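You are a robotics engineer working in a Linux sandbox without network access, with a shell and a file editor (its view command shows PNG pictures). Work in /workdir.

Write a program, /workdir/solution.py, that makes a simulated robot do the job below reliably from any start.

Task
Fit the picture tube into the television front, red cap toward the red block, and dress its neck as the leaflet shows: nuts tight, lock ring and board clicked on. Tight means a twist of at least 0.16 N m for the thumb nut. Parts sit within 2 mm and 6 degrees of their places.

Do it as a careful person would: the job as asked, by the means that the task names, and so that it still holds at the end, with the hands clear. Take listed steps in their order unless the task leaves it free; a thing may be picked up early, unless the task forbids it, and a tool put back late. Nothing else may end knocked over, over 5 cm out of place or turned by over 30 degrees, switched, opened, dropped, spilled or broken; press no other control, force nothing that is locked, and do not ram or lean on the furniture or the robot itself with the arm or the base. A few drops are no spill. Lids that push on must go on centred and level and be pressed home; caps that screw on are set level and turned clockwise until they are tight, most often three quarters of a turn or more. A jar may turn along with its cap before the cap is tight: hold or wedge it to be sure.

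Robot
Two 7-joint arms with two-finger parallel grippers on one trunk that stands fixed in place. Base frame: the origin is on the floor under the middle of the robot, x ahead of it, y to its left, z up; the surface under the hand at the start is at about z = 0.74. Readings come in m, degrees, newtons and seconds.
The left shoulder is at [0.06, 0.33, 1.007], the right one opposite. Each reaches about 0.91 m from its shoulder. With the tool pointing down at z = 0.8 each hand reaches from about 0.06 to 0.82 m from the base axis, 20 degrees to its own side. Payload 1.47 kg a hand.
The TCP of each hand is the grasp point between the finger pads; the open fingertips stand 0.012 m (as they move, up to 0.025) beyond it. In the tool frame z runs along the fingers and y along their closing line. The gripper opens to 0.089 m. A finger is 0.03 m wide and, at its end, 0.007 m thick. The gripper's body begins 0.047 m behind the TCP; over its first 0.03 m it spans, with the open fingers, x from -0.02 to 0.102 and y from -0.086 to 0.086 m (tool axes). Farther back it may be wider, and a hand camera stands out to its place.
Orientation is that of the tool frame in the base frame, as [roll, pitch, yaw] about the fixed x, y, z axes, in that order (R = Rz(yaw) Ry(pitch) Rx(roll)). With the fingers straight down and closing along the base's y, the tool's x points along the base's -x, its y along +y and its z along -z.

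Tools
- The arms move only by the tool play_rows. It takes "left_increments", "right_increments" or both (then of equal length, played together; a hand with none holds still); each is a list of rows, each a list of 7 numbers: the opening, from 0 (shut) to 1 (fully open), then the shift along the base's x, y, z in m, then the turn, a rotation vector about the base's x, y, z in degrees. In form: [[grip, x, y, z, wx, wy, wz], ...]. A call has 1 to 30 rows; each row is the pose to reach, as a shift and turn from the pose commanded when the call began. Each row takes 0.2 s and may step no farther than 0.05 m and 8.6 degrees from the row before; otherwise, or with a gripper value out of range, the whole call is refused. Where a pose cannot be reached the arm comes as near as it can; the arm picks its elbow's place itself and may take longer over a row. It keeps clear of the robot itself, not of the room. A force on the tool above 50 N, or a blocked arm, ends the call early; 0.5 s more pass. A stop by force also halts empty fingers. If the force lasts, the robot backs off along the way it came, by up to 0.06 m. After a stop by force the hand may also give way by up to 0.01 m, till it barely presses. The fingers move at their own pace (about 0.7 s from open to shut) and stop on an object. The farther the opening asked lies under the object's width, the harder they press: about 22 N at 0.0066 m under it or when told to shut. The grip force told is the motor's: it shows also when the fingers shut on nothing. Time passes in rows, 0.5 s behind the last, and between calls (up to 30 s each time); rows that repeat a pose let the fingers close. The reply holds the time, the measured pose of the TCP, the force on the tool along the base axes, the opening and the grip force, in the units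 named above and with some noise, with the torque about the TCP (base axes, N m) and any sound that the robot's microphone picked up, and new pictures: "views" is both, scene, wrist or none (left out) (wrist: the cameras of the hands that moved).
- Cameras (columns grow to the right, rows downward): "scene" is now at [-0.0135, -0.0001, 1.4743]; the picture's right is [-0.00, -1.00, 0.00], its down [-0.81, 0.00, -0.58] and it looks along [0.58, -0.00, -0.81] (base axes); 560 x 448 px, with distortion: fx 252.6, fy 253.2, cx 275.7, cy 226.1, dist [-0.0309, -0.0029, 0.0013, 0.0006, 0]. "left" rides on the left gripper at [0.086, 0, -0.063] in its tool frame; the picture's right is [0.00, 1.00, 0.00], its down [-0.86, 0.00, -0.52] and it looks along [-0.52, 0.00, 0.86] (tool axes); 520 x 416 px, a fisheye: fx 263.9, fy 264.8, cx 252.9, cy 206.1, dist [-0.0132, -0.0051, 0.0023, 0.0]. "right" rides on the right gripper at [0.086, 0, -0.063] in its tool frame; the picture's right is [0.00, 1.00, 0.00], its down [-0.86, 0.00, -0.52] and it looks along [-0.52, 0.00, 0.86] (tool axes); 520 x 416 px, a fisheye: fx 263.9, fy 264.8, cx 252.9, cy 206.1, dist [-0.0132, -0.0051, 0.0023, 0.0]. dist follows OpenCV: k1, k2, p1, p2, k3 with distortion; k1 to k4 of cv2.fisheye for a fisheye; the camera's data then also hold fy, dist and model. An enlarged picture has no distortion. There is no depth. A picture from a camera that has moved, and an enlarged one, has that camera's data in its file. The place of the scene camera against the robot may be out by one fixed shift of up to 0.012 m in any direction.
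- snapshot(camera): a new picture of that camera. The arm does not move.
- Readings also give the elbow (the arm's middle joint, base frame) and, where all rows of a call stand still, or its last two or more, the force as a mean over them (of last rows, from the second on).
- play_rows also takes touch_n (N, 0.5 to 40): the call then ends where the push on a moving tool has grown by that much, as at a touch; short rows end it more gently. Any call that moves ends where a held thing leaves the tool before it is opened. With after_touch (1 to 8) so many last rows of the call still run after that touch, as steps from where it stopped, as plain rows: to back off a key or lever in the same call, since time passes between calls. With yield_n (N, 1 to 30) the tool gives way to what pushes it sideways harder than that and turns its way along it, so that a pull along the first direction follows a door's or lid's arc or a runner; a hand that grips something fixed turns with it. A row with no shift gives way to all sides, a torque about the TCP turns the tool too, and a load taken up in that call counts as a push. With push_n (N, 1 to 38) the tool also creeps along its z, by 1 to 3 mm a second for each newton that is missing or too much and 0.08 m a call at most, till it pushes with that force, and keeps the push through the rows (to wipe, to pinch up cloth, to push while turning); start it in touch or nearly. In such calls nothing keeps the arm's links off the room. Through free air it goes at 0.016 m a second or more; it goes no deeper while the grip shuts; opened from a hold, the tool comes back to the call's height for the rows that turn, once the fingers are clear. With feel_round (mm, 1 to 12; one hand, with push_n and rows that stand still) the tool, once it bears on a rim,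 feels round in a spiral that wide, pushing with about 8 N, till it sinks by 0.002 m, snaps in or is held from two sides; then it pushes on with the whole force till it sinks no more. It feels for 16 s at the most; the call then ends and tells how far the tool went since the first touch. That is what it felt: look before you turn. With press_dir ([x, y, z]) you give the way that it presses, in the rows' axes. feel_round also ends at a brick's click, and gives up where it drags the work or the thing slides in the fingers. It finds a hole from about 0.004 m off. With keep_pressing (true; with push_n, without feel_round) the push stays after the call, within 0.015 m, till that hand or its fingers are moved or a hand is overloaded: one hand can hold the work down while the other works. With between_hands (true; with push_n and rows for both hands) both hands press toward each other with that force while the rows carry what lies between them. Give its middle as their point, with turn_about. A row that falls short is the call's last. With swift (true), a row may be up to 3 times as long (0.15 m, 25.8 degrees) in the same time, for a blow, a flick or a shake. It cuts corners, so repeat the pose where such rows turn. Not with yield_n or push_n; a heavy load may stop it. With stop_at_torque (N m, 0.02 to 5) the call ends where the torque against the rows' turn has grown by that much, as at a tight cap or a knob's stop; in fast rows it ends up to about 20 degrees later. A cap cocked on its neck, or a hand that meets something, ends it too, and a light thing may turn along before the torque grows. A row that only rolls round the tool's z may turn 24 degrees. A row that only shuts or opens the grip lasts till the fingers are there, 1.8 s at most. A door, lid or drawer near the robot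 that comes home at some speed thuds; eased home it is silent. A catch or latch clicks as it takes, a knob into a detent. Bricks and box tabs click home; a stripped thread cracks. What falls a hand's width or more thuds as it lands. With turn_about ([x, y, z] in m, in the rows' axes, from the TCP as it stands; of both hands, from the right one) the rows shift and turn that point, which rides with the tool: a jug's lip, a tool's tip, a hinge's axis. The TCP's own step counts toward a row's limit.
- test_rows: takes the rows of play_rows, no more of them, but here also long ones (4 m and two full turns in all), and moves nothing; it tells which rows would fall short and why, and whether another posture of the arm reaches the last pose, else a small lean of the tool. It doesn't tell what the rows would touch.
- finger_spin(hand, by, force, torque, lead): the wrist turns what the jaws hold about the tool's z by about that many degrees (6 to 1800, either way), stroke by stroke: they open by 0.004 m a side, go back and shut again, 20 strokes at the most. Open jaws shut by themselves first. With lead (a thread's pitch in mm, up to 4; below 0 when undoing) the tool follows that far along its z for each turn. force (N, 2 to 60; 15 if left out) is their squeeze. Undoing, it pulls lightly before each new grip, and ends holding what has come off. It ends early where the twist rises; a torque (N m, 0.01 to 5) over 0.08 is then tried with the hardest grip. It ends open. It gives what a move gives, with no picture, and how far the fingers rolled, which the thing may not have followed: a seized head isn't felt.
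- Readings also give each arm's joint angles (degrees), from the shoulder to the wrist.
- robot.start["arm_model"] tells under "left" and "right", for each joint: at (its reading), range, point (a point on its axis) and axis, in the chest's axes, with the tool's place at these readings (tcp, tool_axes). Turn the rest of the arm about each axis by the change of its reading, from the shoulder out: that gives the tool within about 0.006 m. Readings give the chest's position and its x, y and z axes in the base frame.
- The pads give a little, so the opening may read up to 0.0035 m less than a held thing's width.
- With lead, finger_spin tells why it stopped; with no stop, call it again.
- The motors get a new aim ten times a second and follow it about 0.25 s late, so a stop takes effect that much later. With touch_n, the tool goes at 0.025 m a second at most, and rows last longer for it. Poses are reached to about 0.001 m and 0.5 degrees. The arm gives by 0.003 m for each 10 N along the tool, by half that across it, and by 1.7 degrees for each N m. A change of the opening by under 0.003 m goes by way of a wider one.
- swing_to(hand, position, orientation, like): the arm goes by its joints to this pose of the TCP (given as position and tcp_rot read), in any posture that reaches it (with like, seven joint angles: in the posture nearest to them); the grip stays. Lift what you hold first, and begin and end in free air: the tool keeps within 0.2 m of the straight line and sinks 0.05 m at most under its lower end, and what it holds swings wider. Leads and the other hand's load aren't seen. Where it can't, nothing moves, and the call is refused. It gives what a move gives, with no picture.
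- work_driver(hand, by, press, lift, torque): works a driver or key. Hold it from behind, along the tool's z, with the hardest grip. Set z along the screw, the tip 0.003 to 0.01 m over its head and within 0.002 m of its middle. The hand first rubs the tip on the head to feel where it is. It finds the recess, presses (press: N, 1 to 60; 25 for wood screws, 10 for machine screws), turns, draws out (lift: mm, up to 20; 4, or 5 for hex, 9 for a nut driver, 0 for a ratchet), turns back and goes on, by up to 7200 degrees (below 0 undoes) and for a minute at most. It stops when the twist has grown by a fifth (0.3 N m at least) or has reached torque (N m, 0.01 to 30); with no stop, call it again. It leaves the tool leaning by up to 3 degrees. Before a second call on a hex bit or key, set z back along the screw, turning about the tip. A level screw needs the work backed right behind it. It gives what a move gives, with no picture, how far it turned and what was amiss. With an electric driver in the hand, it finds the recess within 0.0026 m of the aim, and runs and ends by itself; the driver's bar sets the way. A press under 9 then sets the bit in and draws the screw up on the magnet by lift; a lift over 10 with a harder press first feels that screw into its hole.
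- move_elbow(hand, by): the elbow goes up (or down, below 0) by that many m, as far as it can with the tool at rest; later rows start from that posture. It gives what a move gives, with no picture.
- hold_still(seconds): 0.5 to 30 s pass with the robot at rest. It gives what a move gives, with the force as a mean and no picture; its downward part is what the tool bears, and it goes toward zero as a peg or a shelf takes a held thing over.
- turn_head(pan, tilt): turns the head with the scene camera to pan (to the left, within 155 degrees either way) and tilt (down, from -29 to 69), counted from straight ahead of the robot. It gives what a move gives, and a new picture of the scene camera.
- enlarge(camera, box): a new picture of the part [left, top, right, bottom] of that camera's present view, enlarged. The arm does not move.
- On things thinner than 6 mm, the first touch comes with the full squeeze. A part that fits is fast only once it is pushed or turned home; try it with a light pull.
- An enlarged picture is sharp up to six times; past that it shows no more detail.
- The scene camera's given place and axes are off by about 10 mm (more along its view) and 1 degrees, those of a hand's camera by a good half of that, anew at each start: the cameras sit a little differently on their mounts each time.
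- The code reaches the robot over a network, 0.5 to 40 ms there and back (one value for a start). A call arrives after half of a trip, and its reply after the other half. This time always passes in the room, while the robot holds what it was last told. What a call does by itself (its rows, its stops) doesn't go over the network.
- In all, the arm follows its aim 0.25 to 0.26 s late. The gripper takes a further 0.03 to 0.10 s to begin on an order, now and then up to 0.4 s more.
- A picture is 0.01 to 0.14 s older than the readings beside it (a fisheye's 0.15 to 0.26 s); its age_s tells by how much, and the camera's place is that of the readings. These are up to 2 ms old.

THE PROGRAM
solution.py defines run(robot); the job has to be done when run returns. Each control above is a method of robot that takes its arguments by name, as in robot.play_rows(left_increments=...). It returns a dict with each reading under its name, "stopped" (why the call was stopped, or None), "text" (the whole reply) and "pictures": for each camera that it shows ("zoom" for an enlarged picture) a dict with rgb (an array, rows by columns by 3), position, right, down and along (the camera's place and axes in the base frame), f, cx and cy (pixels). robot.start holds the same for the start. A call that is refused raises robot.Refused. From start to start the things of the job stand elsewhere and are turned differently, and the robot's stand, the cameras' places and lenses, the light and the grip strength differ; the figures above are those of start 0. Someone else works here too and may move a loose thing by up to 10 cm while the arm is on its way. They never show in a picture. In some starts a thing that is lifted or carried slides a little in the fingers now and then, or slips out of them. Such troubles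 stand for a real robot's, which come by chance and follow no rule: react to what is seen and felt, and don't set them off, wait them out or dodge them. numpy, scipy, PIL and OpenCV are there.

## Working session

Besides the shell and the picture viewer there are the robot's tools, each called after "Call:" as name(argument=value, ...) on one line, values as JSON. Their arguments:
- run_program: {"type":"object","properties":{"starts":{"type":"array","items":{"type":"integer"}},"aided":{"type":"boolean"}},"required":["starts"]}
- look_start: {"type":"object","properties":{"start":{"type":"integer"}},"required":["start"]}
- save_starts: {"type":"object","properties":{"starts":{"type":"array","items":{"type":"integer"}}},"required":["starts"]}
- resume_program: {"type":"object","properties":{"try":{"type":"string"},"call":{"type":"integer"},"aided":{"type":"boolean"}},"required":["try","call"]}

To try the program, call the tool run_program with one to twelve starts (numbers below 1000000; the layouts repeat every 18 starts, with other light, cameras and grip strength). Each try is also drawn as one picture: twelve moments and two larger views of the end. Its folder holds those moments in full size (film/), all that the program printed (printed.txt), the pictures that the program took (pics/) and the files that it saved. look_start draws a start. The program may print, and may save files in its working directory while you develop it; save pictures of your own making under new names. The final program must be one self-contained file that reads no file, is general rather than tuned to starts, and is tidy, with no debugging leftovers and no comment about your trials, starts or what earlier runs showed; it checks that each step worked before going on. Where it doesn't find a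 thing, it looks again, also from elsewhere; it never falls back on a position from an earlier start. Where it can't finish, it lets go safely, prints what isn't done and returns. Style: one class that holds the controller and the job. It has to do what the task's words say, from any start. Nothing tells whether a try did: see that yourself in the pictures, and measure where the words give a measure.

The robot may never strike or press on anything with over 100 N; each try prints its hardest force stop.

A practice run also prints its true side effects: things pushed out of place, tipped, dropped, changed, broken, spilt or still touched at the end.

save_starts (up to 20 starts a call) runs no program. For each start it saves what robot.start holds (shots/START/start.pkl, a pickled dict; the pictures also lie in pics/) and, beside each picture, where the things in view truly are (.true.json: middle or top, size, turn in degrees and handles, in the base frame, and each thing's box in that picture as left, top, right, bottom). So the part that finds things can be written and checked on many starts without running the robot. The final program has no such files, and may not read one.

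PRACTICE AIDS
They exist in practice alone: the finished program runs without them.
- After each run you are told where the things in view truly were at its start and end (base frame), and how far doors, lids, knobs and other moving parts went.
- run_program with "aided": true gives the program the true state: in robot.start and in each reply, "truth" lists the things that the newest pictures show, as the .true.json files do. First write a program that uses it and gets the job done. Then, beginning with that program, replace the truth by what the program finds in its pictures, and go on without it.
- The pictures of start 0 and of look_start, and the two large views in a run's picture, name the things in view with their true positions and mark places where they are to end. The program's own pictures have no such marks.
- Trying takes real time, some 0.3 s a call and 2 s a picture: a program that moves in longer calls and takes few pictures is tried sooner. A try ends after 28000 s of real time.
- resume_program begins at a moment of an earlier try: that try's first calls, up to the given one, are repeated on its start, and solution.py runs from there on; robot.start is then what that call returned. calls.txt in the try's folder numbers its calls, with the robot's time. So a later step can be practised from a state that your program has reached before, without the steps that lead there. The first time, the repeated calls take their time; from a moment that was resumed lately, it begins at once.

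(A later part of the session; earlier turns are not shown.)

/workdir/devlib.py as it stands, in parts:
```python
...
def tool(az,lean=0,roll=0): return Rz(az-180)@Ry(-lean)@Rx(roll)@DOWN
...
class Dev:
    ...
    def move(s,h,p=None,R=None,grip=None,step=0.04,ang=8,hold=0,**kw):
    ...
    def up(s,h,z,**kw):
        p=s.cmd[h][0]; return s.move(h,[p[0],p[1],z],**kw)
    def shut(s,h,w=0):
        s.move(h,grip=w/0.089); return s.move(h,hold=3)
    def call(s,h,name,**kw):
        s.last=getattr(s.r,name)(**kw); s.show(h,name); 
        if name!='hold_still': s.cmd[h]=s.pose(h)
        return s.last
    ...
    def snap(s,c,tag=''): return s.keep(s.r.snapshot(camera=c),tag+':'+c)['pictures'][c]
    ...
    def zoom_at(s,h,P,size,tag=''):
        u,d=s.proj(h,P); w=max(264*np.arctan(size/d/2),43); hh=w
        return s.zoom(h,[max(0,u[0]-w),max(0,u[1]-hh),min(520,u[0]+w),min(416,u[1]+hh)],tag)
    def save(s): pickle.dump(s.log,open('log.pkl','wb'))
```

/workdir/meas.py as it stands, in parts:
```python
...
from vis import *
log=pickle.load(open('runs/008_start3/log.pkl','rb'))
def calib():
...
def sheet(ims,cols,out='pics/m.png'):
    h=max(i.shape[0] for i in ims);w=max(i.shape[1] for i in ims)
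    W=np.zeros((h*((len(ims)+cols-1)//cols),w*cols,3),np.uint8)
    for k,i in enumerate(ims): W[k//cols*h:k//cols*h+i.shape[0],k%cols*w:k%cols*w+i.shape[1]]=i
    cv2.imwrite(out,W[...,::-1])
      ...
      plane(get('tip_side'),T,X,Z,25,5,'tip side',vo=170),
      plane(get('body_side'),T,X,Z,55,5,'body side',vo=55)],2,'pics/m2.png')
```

```bash
cd /workdir; cut -c1-230 runs/012_start3/printed.txt | grep -v "^right_\|^chest\|^truth"
```

```text
err [ 0.   0.3 -0.2] t 169.1 left [0.3993, 0.0977, 0.8117] [179.9, 0.0, 130.3] J7 168.7 F [0.29, -0.44, -0.12] M [0.0, 0.0, 0.0] w 0.0319 0.0 None {}
err [ 0.  -0.1  0.1] t 169.8 left [0.3993, 0.0973, 0.8081] [179.9, 0.0, 130.3] J7 169.1 F [-0.9, 0.2, 0.1] M [0.0, 0.04, 0.01] w 0.0319 0.1 None {}
err [-0.1 -0.1 -0.8] t 170.7 left [0.3992, 0.0973, 0.8072] [179.9, 0.0, 130.3] J7 169.3 F [0.2, -0.41, 0.27] M [0.0, -0.01, 0.01] w 0.0227 25.4 None {}
err [-1.5  0.8 -1. ] t 173.6 left [0.3978, 0.0982, 0.807] [179.9, 0.3, 19.8] J7 60.5 F [-2.81, -0.77, 0.09] M [-0.03, 0.0, 0.01] w 0.0227 25.2 None {}
err [-0.3  0.8  0.1] t 174.5 left [0.399, 0.0982, 0.8081] [179.9, 0.3, 19.8] J7 60.3 F [-0.75, -0.23, -0.47] M [-0.03, 0.0, 0.02] w 0.0322 0.1 None {}
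err [-0.5  0.6  0.1] t 176.0 left [0.3988, 0.098, 0.8081] [179.9, 0.0, 130.2] J7 168.9 F [0.1, -0.8, 0.2] M [0.0, 0.04, 0.0] w 0.0322 0.0 None {}
err [-0.3  0.6  0.2] t 177.3 left [0.399, 0.098, 0.8082] [179.9, 0.0, 130.1] J7 168.9 F [0.16, 0.01, 0.09] M [0.03, 0.03, 0.04] w 0.022 25.9 None {}
err [-0.7  0.9 -0.2] t 180.2 left [0.3986, 0.0983, 0.8078] [-179.9, 0.1, 19.7] J7 60.6 F [-0.85, 2.06, 0.48] M [0.0, 0.01, 0.01] w 0.0215 25.8 None {}
err [-0.9 -0.4 -0.2] t 181.1 left [0.3984, 0.097, 0.8078] [-179.9, 0.1, 19.7] J7 60.8 F [-0.11, 0.71, 0.32] M [-0.02, 0.0, -0.01] w 0.0315 0.0 None {}
err [-0.4 -0.3 -0.5] t 182.7 left [0.3989, 0.0971, 0.8075] [180.0, 0.2, 130.1] J7 168.6 F [-0.2, 0.3, 0.6] M [0.02, 0.03, -0.03] w 0.0315 0.0 None {}
err [-0.3  0.  -0.4] t 183.6 left [0.399, 0.0974, 0.8076] [180.0, 0.2, 130.1] J7 168.6 F [0.24, 0.7, 0.23] M [-0.02, -0.01, 0.02] w 0.0228 25.8 None {}
err [-1.9  0.3 -0.7] t 186.4 left [0.3974, 0.0977, 0.8073] [-179.9, 0.2, 19.7] J7 60.6 F [-2.51, 0.1, 0.78] M [0.01, -0.02, -0.02] w 0.0228 25.7 None {}
err [ 0.5  0.4 -0.4] t 187.3 left [0.3998, 0.0978, 0.8076] [-180.0, 0.2, 19.8] J7 60.6 F [-0.79, 0.0, -0.42] M [0.01, 0.02, -0.01] w 0.0318 0.1 None {}
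err [ 0.2  0.3 -0.9] t 188.9 left [0.3995, 0.0977, 0.8071] [179.9, -0.1, 130.0] J7 168.9 F [0.6, 0.6, 0.3] M [0.01, -0.01, -0.01] w 0.0318 0.0 None {}
err [-0.5  0.5 -0.9] t 189.8 left [0.3988, 0.0979, 0.8071] [179.9, -0.1, 130.1] J7 169.0 F [-0.17, 0.06, 0.05] M [-0.01, 0.02, 0.06] w 0.0223 25.8 None {}
err [-1.   0.9 -1.3] t 192.7 left [0.3983, 0.0983, 0.8067] [-179.7, 0.1, 19.9] J7 61.3 F [-1.71, 1.73, 0.08] M [-0.02, -0.05, 0.01] w 0.0217 25.5 None {}
err [-0.3  0.4 -0.8] t 193.6 left [0.399, 0.0978, 0.8072] [-179.7, 0.1, 19.8] J7 61.3 F [-0.37, 0.4, -0.03] M [0.0, 0.03, 0.01] w 0.0319 0.1 None {}
err [-0.3  0.5 -0.7] t 195.1 left [0.399, 0.0979, 0.8073] [179.9, 0.1, 130.3] J7 169.2 F [0.1, -0.5, -0.1] M [0.02, -0.01, 0.05] w 0.0319 0.0 None {}
err [-0.4  0.4 -0.6] t 196.0 left [0.3989, 0.0978, 0.8074] [179.9, 0.1, 129.8] J7 168.7 F [-0.25, 0.03, 0.3] M [0.0, -0.01, 0.04] w 0.0226 25.8 None {}
err [-1.5  0.7 -0.9] t 198.9 left [0.3978, 0.0981, 0.8071] [179.9, 0.3, 19.6] J7 60.2 F [-3.07, 0.35, 1.01] M [-0.04, -0.02, 0.03] w 0.0226 25.8 None {}
err [-0.4  0.8 -1.1] t 199.8 left [0.3989, 0.0982, 0.8069] [179.9, 0.3, 20.1] J7 60.7 F [-0.61, -0.26, -0.07] M [0.01, -0.01, 0.0] w 0.0321 0.1 None {}
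err [-1.3  0.8  0.4] t 201.3 left [0.398, 0.0982, 0.8084] [-179.8, 0.2, 130.2] J7 168.4 F [-0.1, -0.4, 0.1] M [0.0, -0.02, -0.02] w 0.0321 0.0 None {}
err [-1.1  0.9  0.5] t 202.2 left [0.3982, 0.0983, 0.8085] [-179.9, 0.2, 129.7] J7 167.9 F [0.71, 0.2, 0.4] M [-0.04, -0.01, 0.01] w 0.022 25.7 None {}
err [-1.1  0.5  0.4] t 203.6 left [0.3982, 0.0979, 0.8084] [-179.9, 0.2, 94.3] J7 132.8 F [1.0, 0.5, 0.1] M [-0.03, 0.01, -0.1] w 0.0211 25.4 stopped in row 5 (left hand): the torque grew by the amount asked; the commanded pose is
t: 203.6
left_position: [0.3982, 0.0979, 0.8084]
left_tcp_rot: [-179.9, 0.2, 94.3]
left_force: [1.0, 0.5, 0.1]
left_moment: [-0.03, 0.01, -0.1]
left_grip_width: 0.0211
left_finger_force: 25.4
left_joint angles: [-0.3, 5.9, 34.3, 140.8, -5.6, 34.4, 132.8]
left_elbow: [0.1354, 0.2987, 1.2948]
left joints allow a turn about the tool's z of: [350.0, -40.0]
head pan, tilt: [-0.2, 54.7]
stopped in row 5 (left hand): the torque grew by the amount asked; the commanded pose is now the measured one
hold_still t 204.6 left [0.3982, 0.0979, 0.8084] [-179.9, 0.2, 94.5] J7 132.9 F [0.17, -1.34, -0.15] M [-0.06, -0.03, -0.08] w 0.0211 25.9 None {}
hold_still t 205.6 left [0.3982, 0.0979, 0.8084] [-179.9, 0.2, 94.6] J7 133.0 F [0.09, -1.85, -0.11] M [-0.06, -0.01, -0.02] w 0.0211 25.7 None {}
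hold_still t 206.6 left [0.3982, 0.0979, 0.8084] [-179.9, 0.2, 94.6] J7 133.0 F [0.19, -2.08, 0.06] M [-0.09, 0.0, 0.05] w 0.0211 25.7 None {}
hold_still t 207.6 left [0.3982, 0.0979, 0.8084] [-179.9, 0.2, 94.6] J7 133.0 F [-0.13, -2.01, -0.06] M [0.01, -0.04, -0.01] w 0.0211 26.3 None {}
   TRUTH [('television front', [0.464, 0.016, 0.764], -90.0, 0), ('picture tube', [0.465, 0.016, 0.843], -90.0, 0), ('thumb nut', [0.398, 0.098, 0.783], 117.0, 0)]
err [0.  0.1 0. ] t 208.6 left [0.3982, 0.098, 0.8084] [-179.9, 0.2, 94.6] J7 133.0 F [0.09, -0.48, -0.37] M [0.01, 0.02, -0.01] w 0.0314 0.0 None {}
err [ 0.  -0.2  0. ] t 209.5 left [0.3982, 0.0977, 0.8084] [-179.9, 0.2, 130.7] J7 168.8 F [-0.9, -0.2, -0.1] M [0.0, 0.01, -0.01] w 0.0314 0.0 None {}
err [0.2 0.2 0. ] t 210.8 left [0.3984, 0.0981, 0.8084] [-179.9, 0.2, 130.8] J7 168.8 F [0.6, 0.15, 0.25] M [0.03, -0.03, 0.02] w 0.0224 26.2 None {}
err [0.1 0.1 0. ] t 212.1 left [0.3983, 0.098, 0.8084] [179.8, 0.1, 127.8] J7 166.4 F [2.76, -1.9, -0.13] M [-0.05, 0.0, 0.12] w 0.0224 25.4 None {}
err [0.  0.5 0. ] t 213.6 left [0.3982, 0.0984, 0.8084] [-179.9, 0.0, 124.8] J7 162.9 F [-0.18, -0.48, 0.04] M [0.03, 0.0, 0.19] w 0.0224 25.7 None {}
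err [0.  0.6 0. ] t 215.1 left [0.3982, 0.0985, 0.8084] [-179.9, -0.1, 121.7] J7 160.0 F [0.93, 2.01, 0.03] M [0.04, -0.02, 0.13] w 0.0228 25.7 None {}
err [0.2 0.1 0.1] t 216.4 left [0.3984, 0.098, 0.8085] [-180.0, -0.2, 118.8] J7 157.4 F [0.2, 1.03, 0.19] M [0.03, 0.02, 0.14] w 0.0228 25.7 None {}
err [-0.2  0.6  0. ] t 217.9 left [0.398, 0.0985, 0.8084] [179.9, 0.0, 115.7] J7 154.2 F [2.49, -0.07, 0.04] M [0.0, 0.01, 0.15] w 0.0228 25.8 None {}
   TRUTH [('television front', [0.464, 0.016, 0.764], -90.0, 0), ('picture tube', [0.465, 0.016, 0.843], -90.0, 0), ('thumb nut', [0.398, 0.098, 0.783], 113.0, 0)]
err [-0.2  0.3  0. ] t 219.4 left [0.398, 0.0982, 0.8084] [179.9, 0.0, 112.8] J7 151.3 F [-0.07, 0.46, 0.16] M [-0.03, 0.01, 0.09] w 0.0228 26.3 None {}
err [-0.2  0.2  0. ] t 220.7 left [0.398, 0.0981, 0.8084] [179.9, 0.0, 109.7] J7 148.2 F [0.28, 0.06, -0.09] M [0.01, 0.03, 0.09] w 0.0228 26.5 None {}
err [-0.1  0.3  0. ] t 222.0 left [0.3981, 0.0982, 0.8084] [179.9, 0.0, 106.8] J7 145.3 F [0.27, -0.09, 0.0] M [0.0, 0.01, 0.05] w 0.0228 25.9 None {}
err [-0.1  0.3  0. ] t 223.3 left [0.3981, 0.0982, 0.8084] [179.9, 0.0, 103.5] J7 142.0 F [0.34, 0.02, -0.28] M [0.03, -0.06, 0.05] w 0.0228 26.3 None {}
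err [-0.1  0.3  0. ] t 224.8 left [0.3981, 0.0982, 0.8084] [180.0, 0.0, 100.7] J7 139.2 F [-0.01, -0.18, 0.18] M [-0.01, 0.02, -0.01] w 0.0226 25.3 None {}
   TRUTH [('television front', [0.464, 0.016, 0.764], -90.0, 0), ('picture tube', [0.465, 0.016, 0.843], -90.0, 0), ('thumb nut', [0.398, 0.098, 0.783], 112.0, 0)]
err [0. 0. 0.] t 226.3 left [0.3982, 0.0979, 0.8084] [180.0, 0.0, 97.5] J7 136.1 F [-0.12, -0.09, -0.02] M [0.02, -0.04, -0.06] w 0.0226 25.8 None {}
err [0.  0.1 0. ] t 227.8 left [0.3982, 0.098, 0.8084] [180.0, -0.1, 94.3] J7 132.9 F [-0.16, 2.21, 0.62] M [0.05, 0.01, -0.06] w 0.0219 26.2 None {}
err [-0.1  0.  -0.1] t 229.4 left [0.3981, 0.0979, 0.8083] [180.0, -0.1, 91.6] J7 130.4 F [0.0, -0.18, -0.19] M [-0.01, -0.02, 0.05] w 0.0218 25.9 None {}
err [-0.1  0.2 -0.1] t 230.7 left [0.3981, 0.0981, 0.8083] [-180.0, -0.1, 88.8] J7 127.5 F [0.0, 0.19, 0.15] M [0.01, 0.0, 0.16] w 0.0211 26.2 None {}
err [-0.1  0.2 -0.1] t 232.2 left [0.3981, 0.0981, 0.8083] [-179.9, -0.2, 85.9] J7 124.7 F [0.12, 2.38, 0.44] M [0.02, 0.0, 0.24] w 0.0218 25.6 None {}
   TRUTH [('television front', [0.464, 0.016, 0.764], -90.0, 0), ('picture tube', [0.465, 0.016, 0.843], -90.0, 0), ('thumb nut', [0.398, 0.098, 0.783], 110.0, 0)]
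err [-0.1  0.  -0.2] t 233.5 left [0.3981, 0.0979, 0.8082] [-179.9, -0.3, 83.0] J7 122.2 F [0.38, 2.78, 0.23] M [-0.01, -0.05, 0.24] w 0.0218 26.0 None {}
err [-0.2 -0.3 -0.2] t 235.0 left [0.398, 0.0976, 0.8082] [-179.9, -0.1, 79.8] J7 118.8 F [0.32, 0.56, -0.04] M [0.02, -0.03, 0.25] w 0.0223 25.8 None {}
err [-0.2 -0.4 -0.2] t 236.3 left [0.398, 0.0975, 0.8082] [-179.7, -0.1, 77.1] J7 116.0 F [-2.67, 0.15, 0.43] M [-0.07, 0.02, 0.31] w 0.0223 26.2 None {}
err [-0.2 -0.3 -0.2] t 237.6 left [0.398, 0.0976, 0.8082] [-179.8, -0.2, 73.8] J7 112.9 F [-0.9, 0.3, -0.17] M [-0.04, 0.01, 0.23] w 0.0223 26.2 None {}
err [-0.2 -0.2 -0.2] t 239.1 left [0.398, 0.0977, 0.8082] [-179.8, -0.2, 70.9] J7 110.1 F [-0.45, 0.06, 0.34] M [-0.03, -0.03, 0.19] w 0.0223 26.0 None {}
   TRUTH [('television front', [0.464, 0.016, 0.764], -90.0, 0), ('picture tube', [0.465, 0.016, 0.843], -90.0, 0), ('thumb nut', [0.398, 0.098, 0.783], 106.0, 0)]
```

```bash
cd /workdir; python - <<'EOF'
import pickle,numpy as np,cv2
from meas import sheet
log=pickle.load(open('runs/008_start3/log.pkl','rb'))
print([ (i,l['tag'],l['pic']['rgb'].shape[:2]) for i,l in enumerate(log)])
ims=[]
for l in log:
    if any(k in l['tag'] for k in('coil','yoke','ring','lock','board','spacer')):
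        im=np.array(l['pic']['rgb']).copy(); im=cv2.resize(im,(400,400),interpolation=cv2.INTER_AREA); cv2.putText(im,l['tag'],(5,20),0,0.6,(255,255,0),2); ims.append(im)
sheet(ims,4)
EOF
```

```text
[(0, 'nut:left', (520, 520)), (1, 'nut:left', (520, 520)), (2, 'nut:left', (520, 520)), (3, 'nut:left', (520, 520)), (4, 'front_top:left', (520, 520)), (5, 'stud_top:left', (520, 520)), (6, 'block_top:left', (520, 520)), (7, 'stud_side:left', (520, 520)), (8, 'stud_side2:left', (520, 520)), (9, 'tube_top:left', (520, 520)), (10, 'tip_top:left', (520, 520)), (11, 'ear_top:left', (520, 520)), (12, 'nut:left', (520, 520)), (13, 'nut:left', (520, 520)), (14, 'nut:left', (520, 520)), (15, 'board_top:left', (520, 520)), (16, 'tube_side:left', (520, 520)), (17, 'tip_side:left', (520, 520)), (18, 'body_side:left', (520, 520)), (19, 'board_side:left', (520, 520)), (20, 'board_side2:left', (520, 520)), (21, 'nut_side:left', (520, 520)), (22, 'yoke_top:right', (520, 520)), (23, 'coil_top:right', (520, 520)), (24, 'lock_top:right', (520, 520)), (25, 'ring_top:right', (520, 520)), (26, 'coil_obl:right', (520, 520)), (27, 'yoke_side:right', (520, 520)), (28, 'ring_side:right', (520, 520)), (29, 'coil_side:right', (520, 520)), (30, 'lock_side:right', (520, 520))]
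```

View /workdir/pics/m.png

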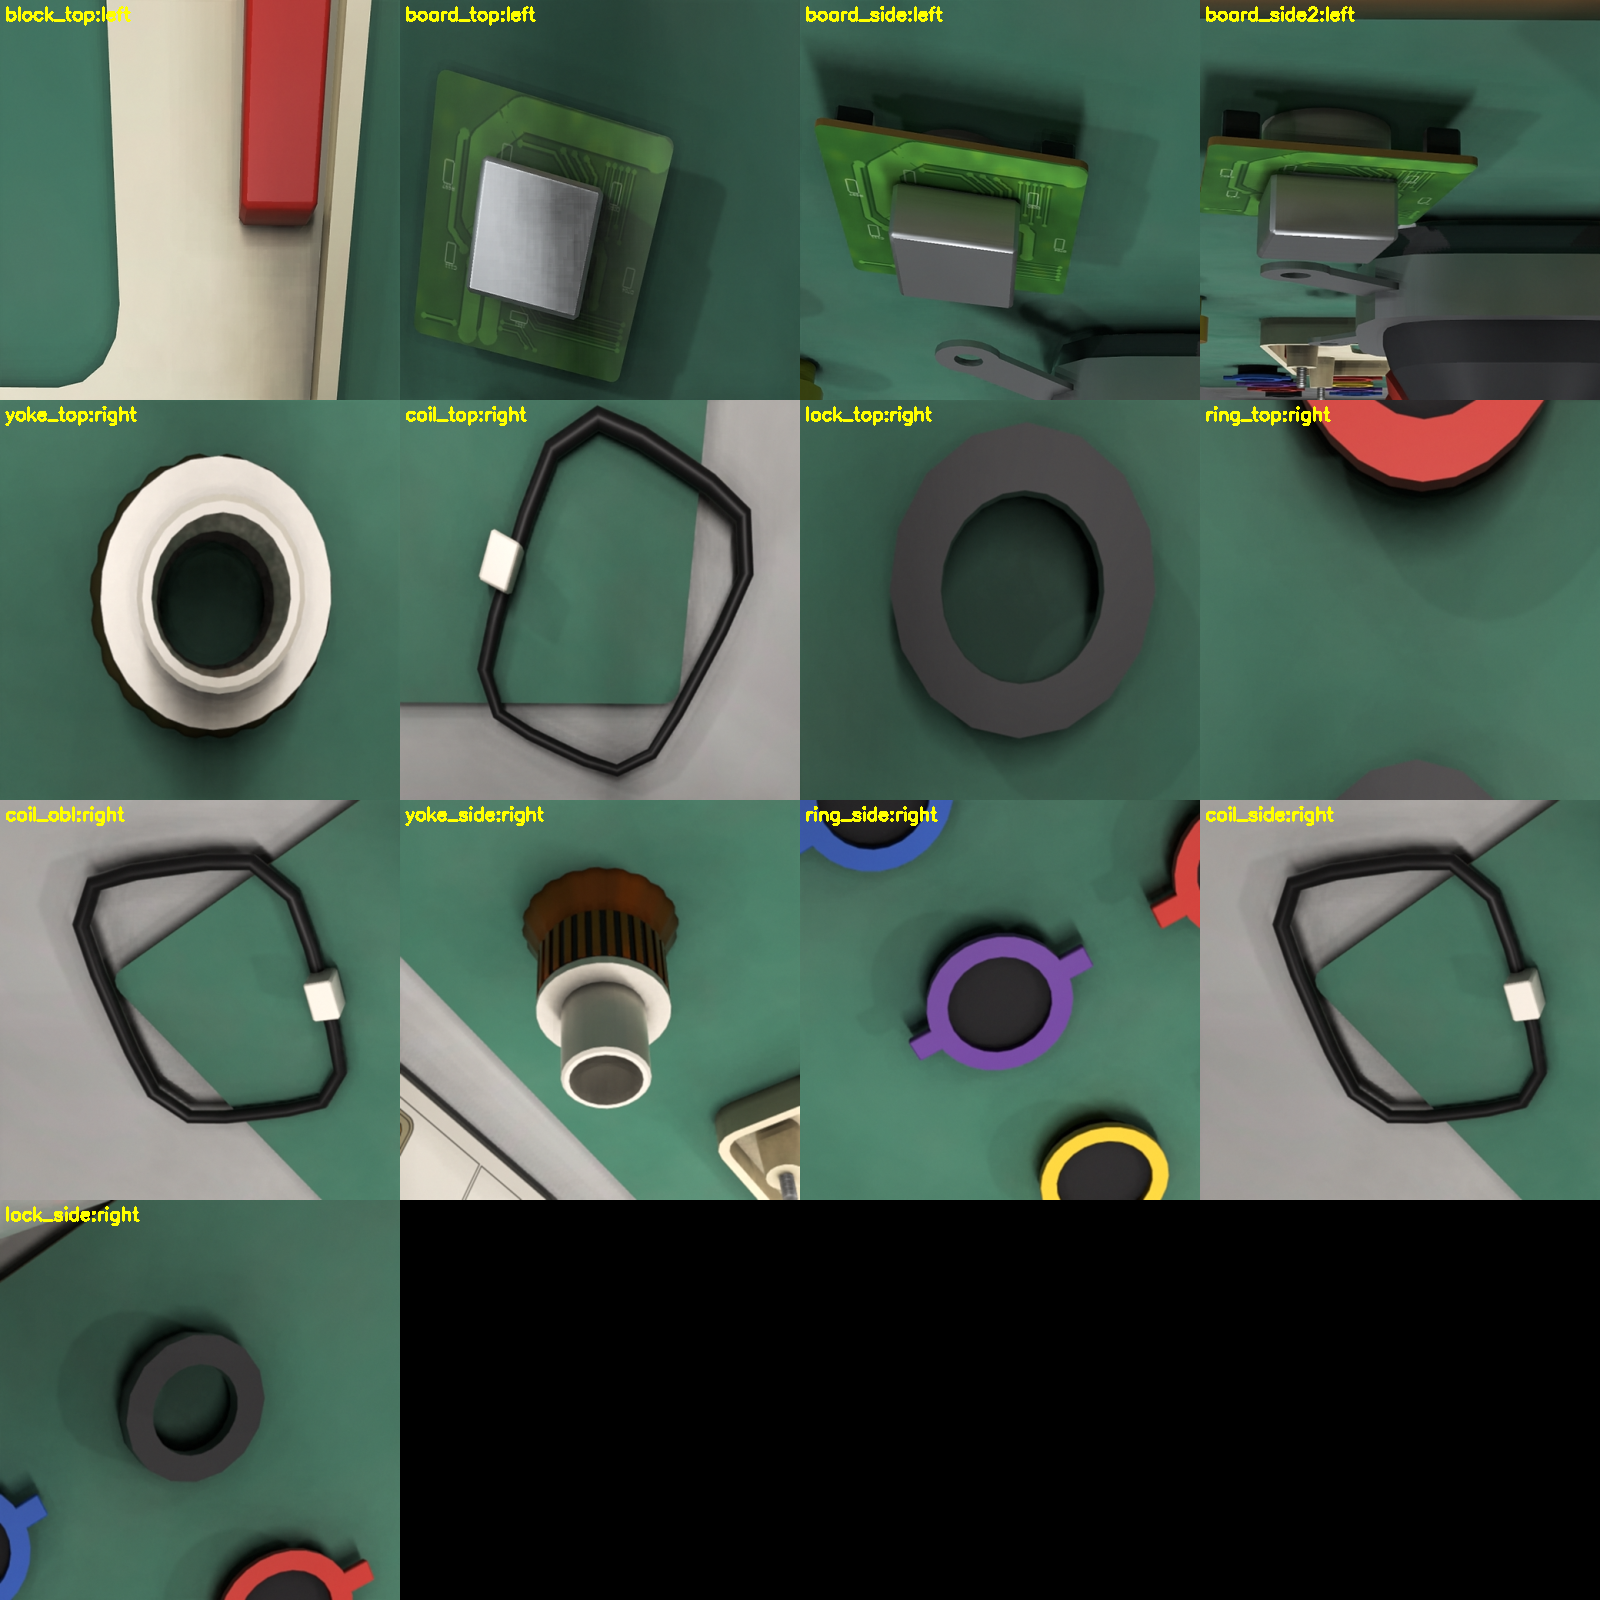

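```bash
cd /workdir; cat > e.py <<'EOF'
def tr(robot,L,c=(0.465,0.015)):
    rep=robot.snapshot(camera=L)
    T=rep.get('truth'); T=T['things'] if isinstance(T,dict) else T
    print('   TRUTH',[(t['name'],t['centre'],t['yaw'],t['tilt'],t['foot_top_z']) for t in T if np.hypot(t['centre'][0]-c[0],t['centre'][1]-c[1])<0.03])
def run(robot):
    d=Dev(robot); L='left';H='right'
    N=np.array([0.4648,0.0155,0]); Z=np.array([0,0,1.])
    d.move(L,[0.36,0.42,1.05],tool(270))
    C=np.array([0.5693,-0.4011,0]); y=np.array([-0.906,0.423,0]); G=C+0.059*y
    d.move(H,G+Z*0.9,tool(155),grip=0.42,hold=3); d.zoom_at(H,C+Z*0.755,0.18,'coil_hover')
    d.up(H,0.81,hold=3); d.snap(H,'coil_low')
    d.up(H,0.780,step=0.01,hold=2); d.shut(H); d.up(H,0.83,step=0.01,hold=3); d.snap(H,'coil_held')
    d.up(H,1.0); d.move(H,N+[0.059,0,1.0],tool(0),hold=3); d.snap(H,'coil_over')
    d.move(H,N+[0.057,0,0.86],step=0.02,hold=3); d.snap(H,'coil_mid')
    d.move(H,N+[0.057,0,0.822],step=0.003,touch_n=3); d.move(H,N+[0.059,0,0.815],step=0.002,touch_n=3); d.up(H,0.80,step=0.001,touch_n=3); d.snap(H,'coil_down')
    d.move(H,grip=0.33); d.up(H,0.90,hold=3); d.snap(H,'coil_placed'); d.up(H,1.0)
    d.move(H,N+[0.05,-0.05,1.02],tool(135),hold=3); d.zoom_at(H,N+Z*0.78,0.2,'coil_check'); tr(robot,H)
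    Y=np.array([0.535,-0.2,0])
    d.move(H,Y+Z*0.98,tool(90),grip=0.55); d.up(H,0.87,hold=3); d.zoom_at(H,Y+Z*0.80,0.09,'yoke_hover')
    d.up(H,0.8265,step=0.01,hold=2); d.shut(H); d.up(H,1.03); d.move(H,N+Z*1.03,tool(90),hold=4); d.zoom_at(H,N+Z*0.965,0.12,'yoke_over')
    d.up(H,0.985,step=0.003,touch_n=4); d.up(H,0.885,step=0.004,touch_n=4); d.call(H,'hold_still',seconds=0.5); d.zoom_at(H,N+Z*0.87,0.1,'yoke_down')
    d.move(H,grip=0.55); d.up(H,0.99,hold=3); d.zoom_at(H,N+Z*0.90,0.12,'yoke_placed'); tr(robot,H)
    rings=[(0.34,-0.24),(0.415,-0.31),(0.415,-0.17),(0.34,-0.31),(0.34,-0.17),(0.415,-0.38),(0.415,-0.24)]
    for k,p in enumerate(rings):
        P=np.array([*p,0])
        d.move(H,P+Z*0.97,tool(0),grip=0.6); d.up(H,0.81,hold=3)
        if k in(0,6): d.zoom_at(H,P+Z*0.758,0.08,'ring_hover')
        d.up(H,0.7777,step=0.01,hold=2); d.shut(H); d.up(H,0.975); d.move(H,N+Z*0.975,tool(90),hold=4)
        d.zoom_at(H,N+Z*0.95,0.075,'ring_over')
        d.up(H,0.92,step=0.005,touch_n=3); d.up(H,0.885 if k==0 else 0.892,step=0.002,touch_n=3); d.call(H,'hold_still',seconds=0.5)
        if k in(0,4,6): d.zoom_at(H,N+Z*0.875,0.075,'ring_down')
        d.move(H,grip=0.55); d.up(H,0.97,hold=3); d.zoom_at(H,N+Z*0.875,0.08,'ring_placed')
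    tr(robot,H)
    d.save()
EOF
cat devlib.py e.py > solution.py
```

```text
(no output)
```

Call:
resume_program(try="009_start3", call=33, aided=true)

```text
start 3: the program ran to its end; ended at 278 s after 148 calls; force stops 0; side effects: none; picture: runs/013_start3/film.png
truly, at the start (base frame, m): television front middle [0.465, 0.015, 0.764], turned -90.0 degrees; picture tube middle [0.485, 0.275, 0.839], turned -90.0 degrees; degaussing coil middle [0.567, -0.4, 0.755], turned 65.0 degrees; deflection yoke middle [0.535, -0.2, 0.781], turned -90.0 degrees; purple magnet ring middle [0.34, -0.24, 0.756], turned 0.0 degrees; purple magnet ring middle [0.415, -0.31, 0.756], turned 0.0 degrees; red magnet ring middle [0.415, -0.17, 0.756], turned 0.0 degrees; red magnet ring middle [0.34, -0.31, 0.756], turned 0.0 degrees; blue magnet ring middle [0.415, -0.38, 0.756], turned 0.0 degrees; blue magnet ring middle [0.34, -0.17, 0.756], turned 0.0 degrees; spacer ring middle [0.415, -0.24, 0.756], turned -90.0 degrees; thumb nut middle [0.34, 0.365, 0.757], turned -90.0 degrees; thumb nut middle [0.34, 0.305, 0.757], turned -90.0 degrees; thumb nut middle [0.34, 0.245, 0.757], turned -90.0 degrees; thumb nut middle [0.352, 0.183, 0.757], turned -63.0 degrees; lock ring middle [0.34, -0.38, 0.753], turned -90.0 degrees
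truly, at the end (base frame, m): television front middle [0.465, 0.015, 0.764], turned -90.0 degrees; picture tube middle [0.465, 0.015, 0.843], turned -90.0 degrees; degaussing coil middle [0.47, 0.016, 0.789], turned -90.0 degrees; deflection yoke middle [0.465, 0.016, 0.859], turned -90.0 degrees; purple magnet ring middle [0.465, 0.016, 0.866], turned 90.0 degrees; purple magnet ring middle [0.465, 0.016, 0.869], turned 90.0 degrees; red magnet ring middle [0.465, 0.016, 0.872], turned 90.0 degrees; red magnet ring middle [0.465, 0.016, 0.875], turned 90.0 degrees; blue magnet ring middle [0.465, 0.016, 0.881], turned 90.0 degrees; blue magnet ring middle [0.465, 0.016, 0.878], turned 90.0 degrees; spacer ring middle [0.466, 0.015, 0.884], turned 1.0 degrees; thumb nut middle [0.34, 0.365, 0.757], turned -90.0 degrees; thumb nut middle [0.34, 0.305, 0.757], turned -90.0 degrees; thumb nut middle [0.34, 0.245, 0.757], turned -90.0 degrees; thumb nut middle [0.352, 0.183, 0.757], turned -63.0 degrees; lock ring middle [0.34, -0.38, 0.753], turned -90.0 degrees
-0.19] M [0.0, -0.04, 0.03] w 0.0535 0.1 None {}
err [-1.5  0.  -0.5] t 263.1 right [0.4135, -0.24, 0.7772] [-180.0, -0.1, -0.1] J7 30.7 F [0.2, 0.03, 0.01] M [-0.02, 0.01, 0.0] w 0.0389 26.1 None {}
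err [-1.5  0.  -0.5] t 264.4 right [0.4135, -0.24, 0.7772] [-180.0, -0.1, -0.1] J7 30.7 F [-0.13, -0.12, -0.08] M [-0.03, -0.01, 0.0] w 0.0389 25.7 None {}
err [-0.8  0.2 -1.4] t 266.1 right [0.4142, -0.2398, 0.9736] [179.9, 0.1, -0.1] J7 36.4 F [-0.7, 0.7, -0.2] M [0.0, 0.0, 0.01] w 0.0389 25.7 None {}
err [-0.5 -1.8  0.7] t 269.9 right [0.4643, 0.0137, 0.9757] [179.9, 0.1, 89.9] J7 -62.7 F [-0.07, 0.29, 0.02] M [0.01, -0.01, 0.0] w 0.0389 26.0 None {}
err [-1.5  0.4  0.1] t 272.6 right [0.4633, 0.0159, 0.9201] [179.9, 0.1, 90.0] J7 -65.3 F [0.7, 0.1, -0.5] M [-0.04, -0.02, 0.0] w 0.0389 25.8 None {}
err [-0.6  0.  21. ] t 274.2 right [0.4642, 0.0155, 0.913] [179.9, 0.1, 89.9] J7 -65.7 F [-0.1, -0.3, 0.0] M [0.02, -0.03, 0.0] w 0.0389 25.5 stopped in row 5 (right hand): the force on the tool changed by as much as was asked; the commanded pose now lies on the row's line, as far along as the tool got {'stopped in row 5 (right hand)': "the force on the tool changed by as much as was asked; the commanded pose now lies on the row's line, as far along as the tool got"}
hold_still t 275.2 right [0.4642, 0.0155, 0.9131] [179.9, 0.1, 89.9] J7 -65.7 F [0.02, 0.1, 0.12] M [0.01, -0.03, -0.01] w 0.0389 25.4 None {}
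err [0.  0.  0.1] t 276.1 right [0.4642, 0.0155, 0.9131] [179.9, 0.1, 89.9] J7 -65.7 F [-0.04, 0.32, 0.05] M [-0.01, -0.04, -0.02] w 0.0488 0.1 None {}
err [ 0.5 -0.1 -0.1] t 277.6 right [0.4647, 0.0154, 0.9699] [179.9, 0.1, 89.9] J7 -62.5 F [-0.49, -0.17, 0.14] M [0.02, -0.01, 0.01] w 0.0488 0.1 None {}
   TRUTH [('television front', [0.465, 0.015, 0.764], -90.0, 0, [0.747, 0.782]), ('picture tube', [0.465, 0.015, 0.843], -90.0, 0, [0.751, 0.936]), ('degaussing coil', [0.47, 0.016, 0.789], -90.0, 0, [0.78, 0.799]), ('deflection yoke', [0.465, 0.016, 0.859], -90.0, 0, [0.825, 0.893]), ('purple magnet ring', [0.465, 0.016, 0.866], 90.0, 0, [0.865, 0.868]), ('purple magnet ring', [0.465, 0.016, 0.869], 90.0, 0, [0.868, 0.871]), ('red magnet ring', [0.465, 0.016, 0.872], 90.0, 0, [0.871, 0.874]), ('red magnet ring', [0.465, 0.016, 0.875], 90.0, 0, [0.874, 0.877]), ('blue magnet ring', [0.465, 0.016, 0.881], 90.0, 0, [0.88, 0.883]), ('blue magnet ring', [0.465, 0.016, 0.878], 90.0, 0, [0.877, 0.88]), ('spacer ring', [0.466, 0.015, 0.884], 1.0, 0, [0.883, 0.886])]
```

```bash
cd /workdir; cut -c1-900 runs/013_start3/printed.txt | sed -e 's/ None {}//' -e 's/\] t /] t/' | awk '{ if ($0 ~ /TRUTH|stopped|sound/) print; else print substr($0,1,170)}' | grep "TRUTH\|stopped\|hold_still\|sound\|SHORT"; python - <<'EOF'
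import pickle,numpy as np,cv2
from meas import sheet
log=pickle.load(open('runs/013_start3/log.pkl','rb'))
ims=[]
for l in log:
    im=np.array(l['pic']['rgb']).copy(); im=cv2.resize(im,(390,int(390*im.shape[0]/im.shape[1])),interpolation=cv2.INTER_AREA); cv2.putText(im,l['tag'],(5,20),0,0.6,(255,255,0),2); ims.append(im)
sheet(ims[:16],4); sheet(ims[16:],4,'pics/m2.png')
EOF
```

```text
err [ 0.3 -0.3 32.3] t75.4 right [0.5221, 0.0152, 0.8543] [180.0, -0.1, 0.0] J7 12.5 F [0.2, -0.7, -0.3] M [0.01, 0.06, -0.02] w 0.0182 26.5 stopped in row 4 (right hand): the force on the tool changed by as much as was asked; the commanded pose now lies on the row's line, as far along as the tool got {'stopped in row 4 (right hand)': "the force on the tool changed by as much as was asked; the commanded pose now lies on the row's line, as far along as the tool got"}
err [-2.   0.  39.3] t76.4 right [0.5218, 0.0155, 0.8543] [180.0, -0.1, 0.0] J7 12.6 F [0.1, 0.7, 1.1] M [-0.02, 0.03, 0.0] w 0.0182 26.0 stopped in row 2 (right hand): the force on the tool changed by as much as was asked; the commanded pose now lies on the row's line, as far along as the tool got {'stopped in row 2 (right hand)': "the force on the tool changed by as much as was asked; the commanded pose now lies on the row's line, as far along as the tool got"}
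err [-0.1 -0.1 54.3] t77.5 right [0.5217, 0.0154, 0.8543] [180.0, -0.1, 0.0] J7 12.6 F [0.0, -0.2, -0.8] M [0.01, -0.04, -0.01] w 0.0182 25.6 stopped in row 3 (right hand): the force on the tool changed by as much as was asked; the commanded pose now lies on the row's line, as far along as the tool got {'stopped in row 3 (right hand)': "the force on the tool changed by as much as was asked; the commanded pose now lies on the row's line, as far along as the tool got"}
   TRUTH [('television front', [0.465, 0.015, 0.764], -90.0, 0, [0.747, 0.782]), ('picture tube', [0.465, 0.015, 0.843], -90.0, 0, [0.751, 0.936]), ('degaussing coil', [0.47, 0.015, 0.789], -90.0, 0, [0.78, 0.799])]
err [ 0.5 -0.6 19.4] t106.7 right [0.4653, 0.0149, 0.9044] [-180.0, 0.0, 90.1] J7 -60.8 F [0.0, 0.6, 1.2] M [0.02, -0.03, 0.01] w 0.0285 26.1 stopped in row 22 (right hand): the force on the tool changed by as much as was asked; the commanded pose now lies on the row's line, as far along as the tool got {'stopped in row 22 (right hand)': "the force on the tool changed by as much as was asked; the commanded pose now lies on the row's line, as far along as the tool got"}
hold_still t 107.7 right [0.4653, 0.015, 0.9045] [-180.0, 0.0, 90.1] J7 -60.8 F [-0.08, 0.19, 0.28] M [0.03, -0.03, -0.02] w 0.0285 25.8
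   TRUTH [('television front', [0.465, 0.015, 0.764], -90.0, 0, [0.747, 0.782]), ('picture tube', [0.465, 0.015, 0.843], -90.0, 0, [0.751, 0.936]), ('degaussing coil', [0.47, 0.016, 0.789], -90.0, 0, [0.78, 0.799]), ('deflection yoke', [0.465, 0.015, 0.859], -90.0, 0, [0.825, 0.893])]
err [-0.3  0.   4.5] t132.1 right [0.4645, 0.0155, 0.8895] [180.0, 0.0, 90.0] J7 -62.1 F [0.6, 0.5, 0.4] M [0.04, -0.05, 0.02] w 0.0409 25.7 stopped in row 18 (right hand): the force on the tool changed by as much as was asked; the commanded pose now lies on the row's line, as far along as the tool got {'stopped in row 18 (right hand)': "the force on the tool changed by as much as was asked; the commanded pose now lies on the row's line, as far along as the tool got"}
hold_still t 133.1 right [0.4645, 0.0155, 0.8895] [180.0, 0.0, 90.0] J7 -62.1 F [-0.06, -0.28, 0.1] M [-0.02, 0.0, 0.01] w 0.0409 25.5
err [-0.5  0.4 14. ] t155.7 right [0.4643, 0.0159, 0.906] [-179.9, -0.1, 89.8] J7 -64.1 F [0.4, -0.1, 0.5] M [0.0, 0.01, 0.01] w 0.0409 25.6 stopped in row 9 (right hand): the force on the tool changed by as much as was asked; the commanded pose now lies on the row's line, as far along as the tool got {'stopped in row 9 (right hand)': "the force on the tool changed by as much as was asked; the commanded pose now lies on the row's line, as far along as the tool got"}
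hold_still t 156.7 right [0.4645, 0.0159, 0.9061] [-179.9, -0.1, 89.8] J7 -64.1 F [0.23, 0.01, -0.1] M [0.0, 0.02, 0.0] w 0.0409 26.4
err [0.9 0.5 2.2] t180.4 right [0.4657, 0.016, 0.8942] [180.0, 0.3, 90.2] J7 -66.2 F [-0.9, -0.5, 0.4] M [0.02, -0.01, 0.0] w 0.0407 26.0 stopped in row 15 (right hand): the force on the tool changed by as much as was asked; the commanded pose now lies on the row's line, as far along as the tool got {'stopped in row 15 (right hand)': "the force on the tool changed by as much as was asked; the commanded pose now lies on the row's line, as far along as the tool got"}
hold_still t 181.4 right [0.4657, 0.016, 0.8942] [180.0, 0.3, 90.2] J7 -66.2 F [-0.25, -0.38, 0.44] M [0.0, -0.02, -0.01] w 0.0407 26.0
err [0.4 0.3 5.1] t204.9 right [0.4652, 0.0158, 0.8971] [179.8, 0.0, 90.0] J7 -67.0 F [0.1, 1.2, 0.3] M [-0.02, 0.03, 0.0] w 0.0404 25.4 stopped in row 15 (right hand): the force on the tool changed by as much as was asked; the commanded pose now lies on the row's line, as far along as the tool got {'stopped in row 15 (right hand)': "the force on the tool changed by as much as was asked; the commanded pose now lies on the row's line, as far along as the tool got"}
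hold_still t 205.9 right [0.4643, 0.0157, 0.897] [179.7, 0.0, 90.0] J7 -66.9 F [0.14, -0.04, 0.37] M [-0.02, -0.01, -0.02] w 0.0404 26.0
err [-0.8 -0.3  8. ] t228.7 right [0.464, 0.0152, 0.9] [-179.9, -0.1, 89.6] J7 -26.9 F [0.7, 0.7, 1.2] M [-0.02, -0.03, -0.04] w 0.0408 26.4 stopped in row 13 (right hand): the force on the tool changed by as much as was asked; the commanded pose now lies on the row's line, as far along as the tool got {'stopped in row 13 (right hand)': "the force on the tool changed by as much as was asked; the commanded pose now lies on the row's line, as far along as the tool got"}
hold_still t 229.7 right [0.464, 0.0152, 0.9] [180.0, -0.1, 89.6] J7 -26.9 F [0.03, 0.38, -0.12] M [0.0, 0.01, 0.01] w 0.0408 25.8
err [ 0.2  0.2 10.9] t252.0 right [0.465, 0.0157, 0.9029] [180.0, 0.0, 90.4] J7 -67.3 F [-0.3, 0.0, -0.1] M [0.01, 0.0, 0.0] w 0.0408 25.6 stopped in row 12 (right hand): the force on the tool changed by as much as was asked; the commanded pose now lies on the row's line, as far along as the tool got {'stopped in row 12 (right hand)': "the force on the tool changed by as much as was asked; the commanded pose now lies on the row's line, as far along as the tool got"}
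hold_still t 253.0 right [0.465, 0.0156, 0.9029] [180.0, -0.1, 90.4] J7 -67.3 F [0.21, 0.14, -0.05] M [0.02, 0.01, 0.02] w 0.0408 26.5
err [-0.6  0.  21. ] t274.2 right [0.4642, 0.0155, 0.913] [179.9, 0.1, 89.9] J7 -65.7 F [-0.1, -0.3, 0.0] M [0.02, -0.03, 0.0] w 0.0389 25.5 stopped in row 5 (right hand): the force on the tool changed by as much as was asked; the commanded pose now lies on the row's line, as far along as the tool got {'stopped in row 5 (right hand)': "the force on the tool changed by as much as was asked; the commanded pose now lies on the row's line, as far along as the tool got"}
hold_still t 275.2 right [0.4642, 0.0155, 0.9131] [179.9, 0.1, 89.9] J7 -65.7 F [0.02, 0.1, 0.12] M [0.01, -0.03, -0.01] w 0.0389 25.4
   TRUTH [('television front', [0.465, 0.015, 0.764], -90.0, 0, [0.747, 0.782]), ('picture tube', [0.465, 0.015, 0.843], -90.0, 0, [0.751, 0.936]), ('degaussing coil', [0.47, 0.016, 0.789], -90.0, 0, [0.78, 0.799]), ('deflection yoke', [0.465, 0.016, 0.859], -90.0, 0, [0.825, 0.893]), ('purple magnet ring', [0.465, 0.016, 0.866], 90.0, 0, [0.865, 0.868]), ('purple magnet ring', [0.465, 0.016, 0.869], 90.0, 0, [0.868, 0.871]), ('red magnet ring', [0.465, 0.016, 0.872], 90.0, 0, [0.871, 0.874]), ('red magnet ring', [0.465, 0.016, 0.875], 90.0, 0, [0.874, 0.877]), ('blue magnet ring', [0.465, 0.016, 0.881], 90.0, 0, [0.88, 0.883]), ('blue magnet ring', [0.465, 0.016, 0.878], 90.0, 0, [0.877, 0.88]), ('spacer ring', [0.466, 0.015, 0.884], 1.0, 0, [0.883, 0.886])]
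```

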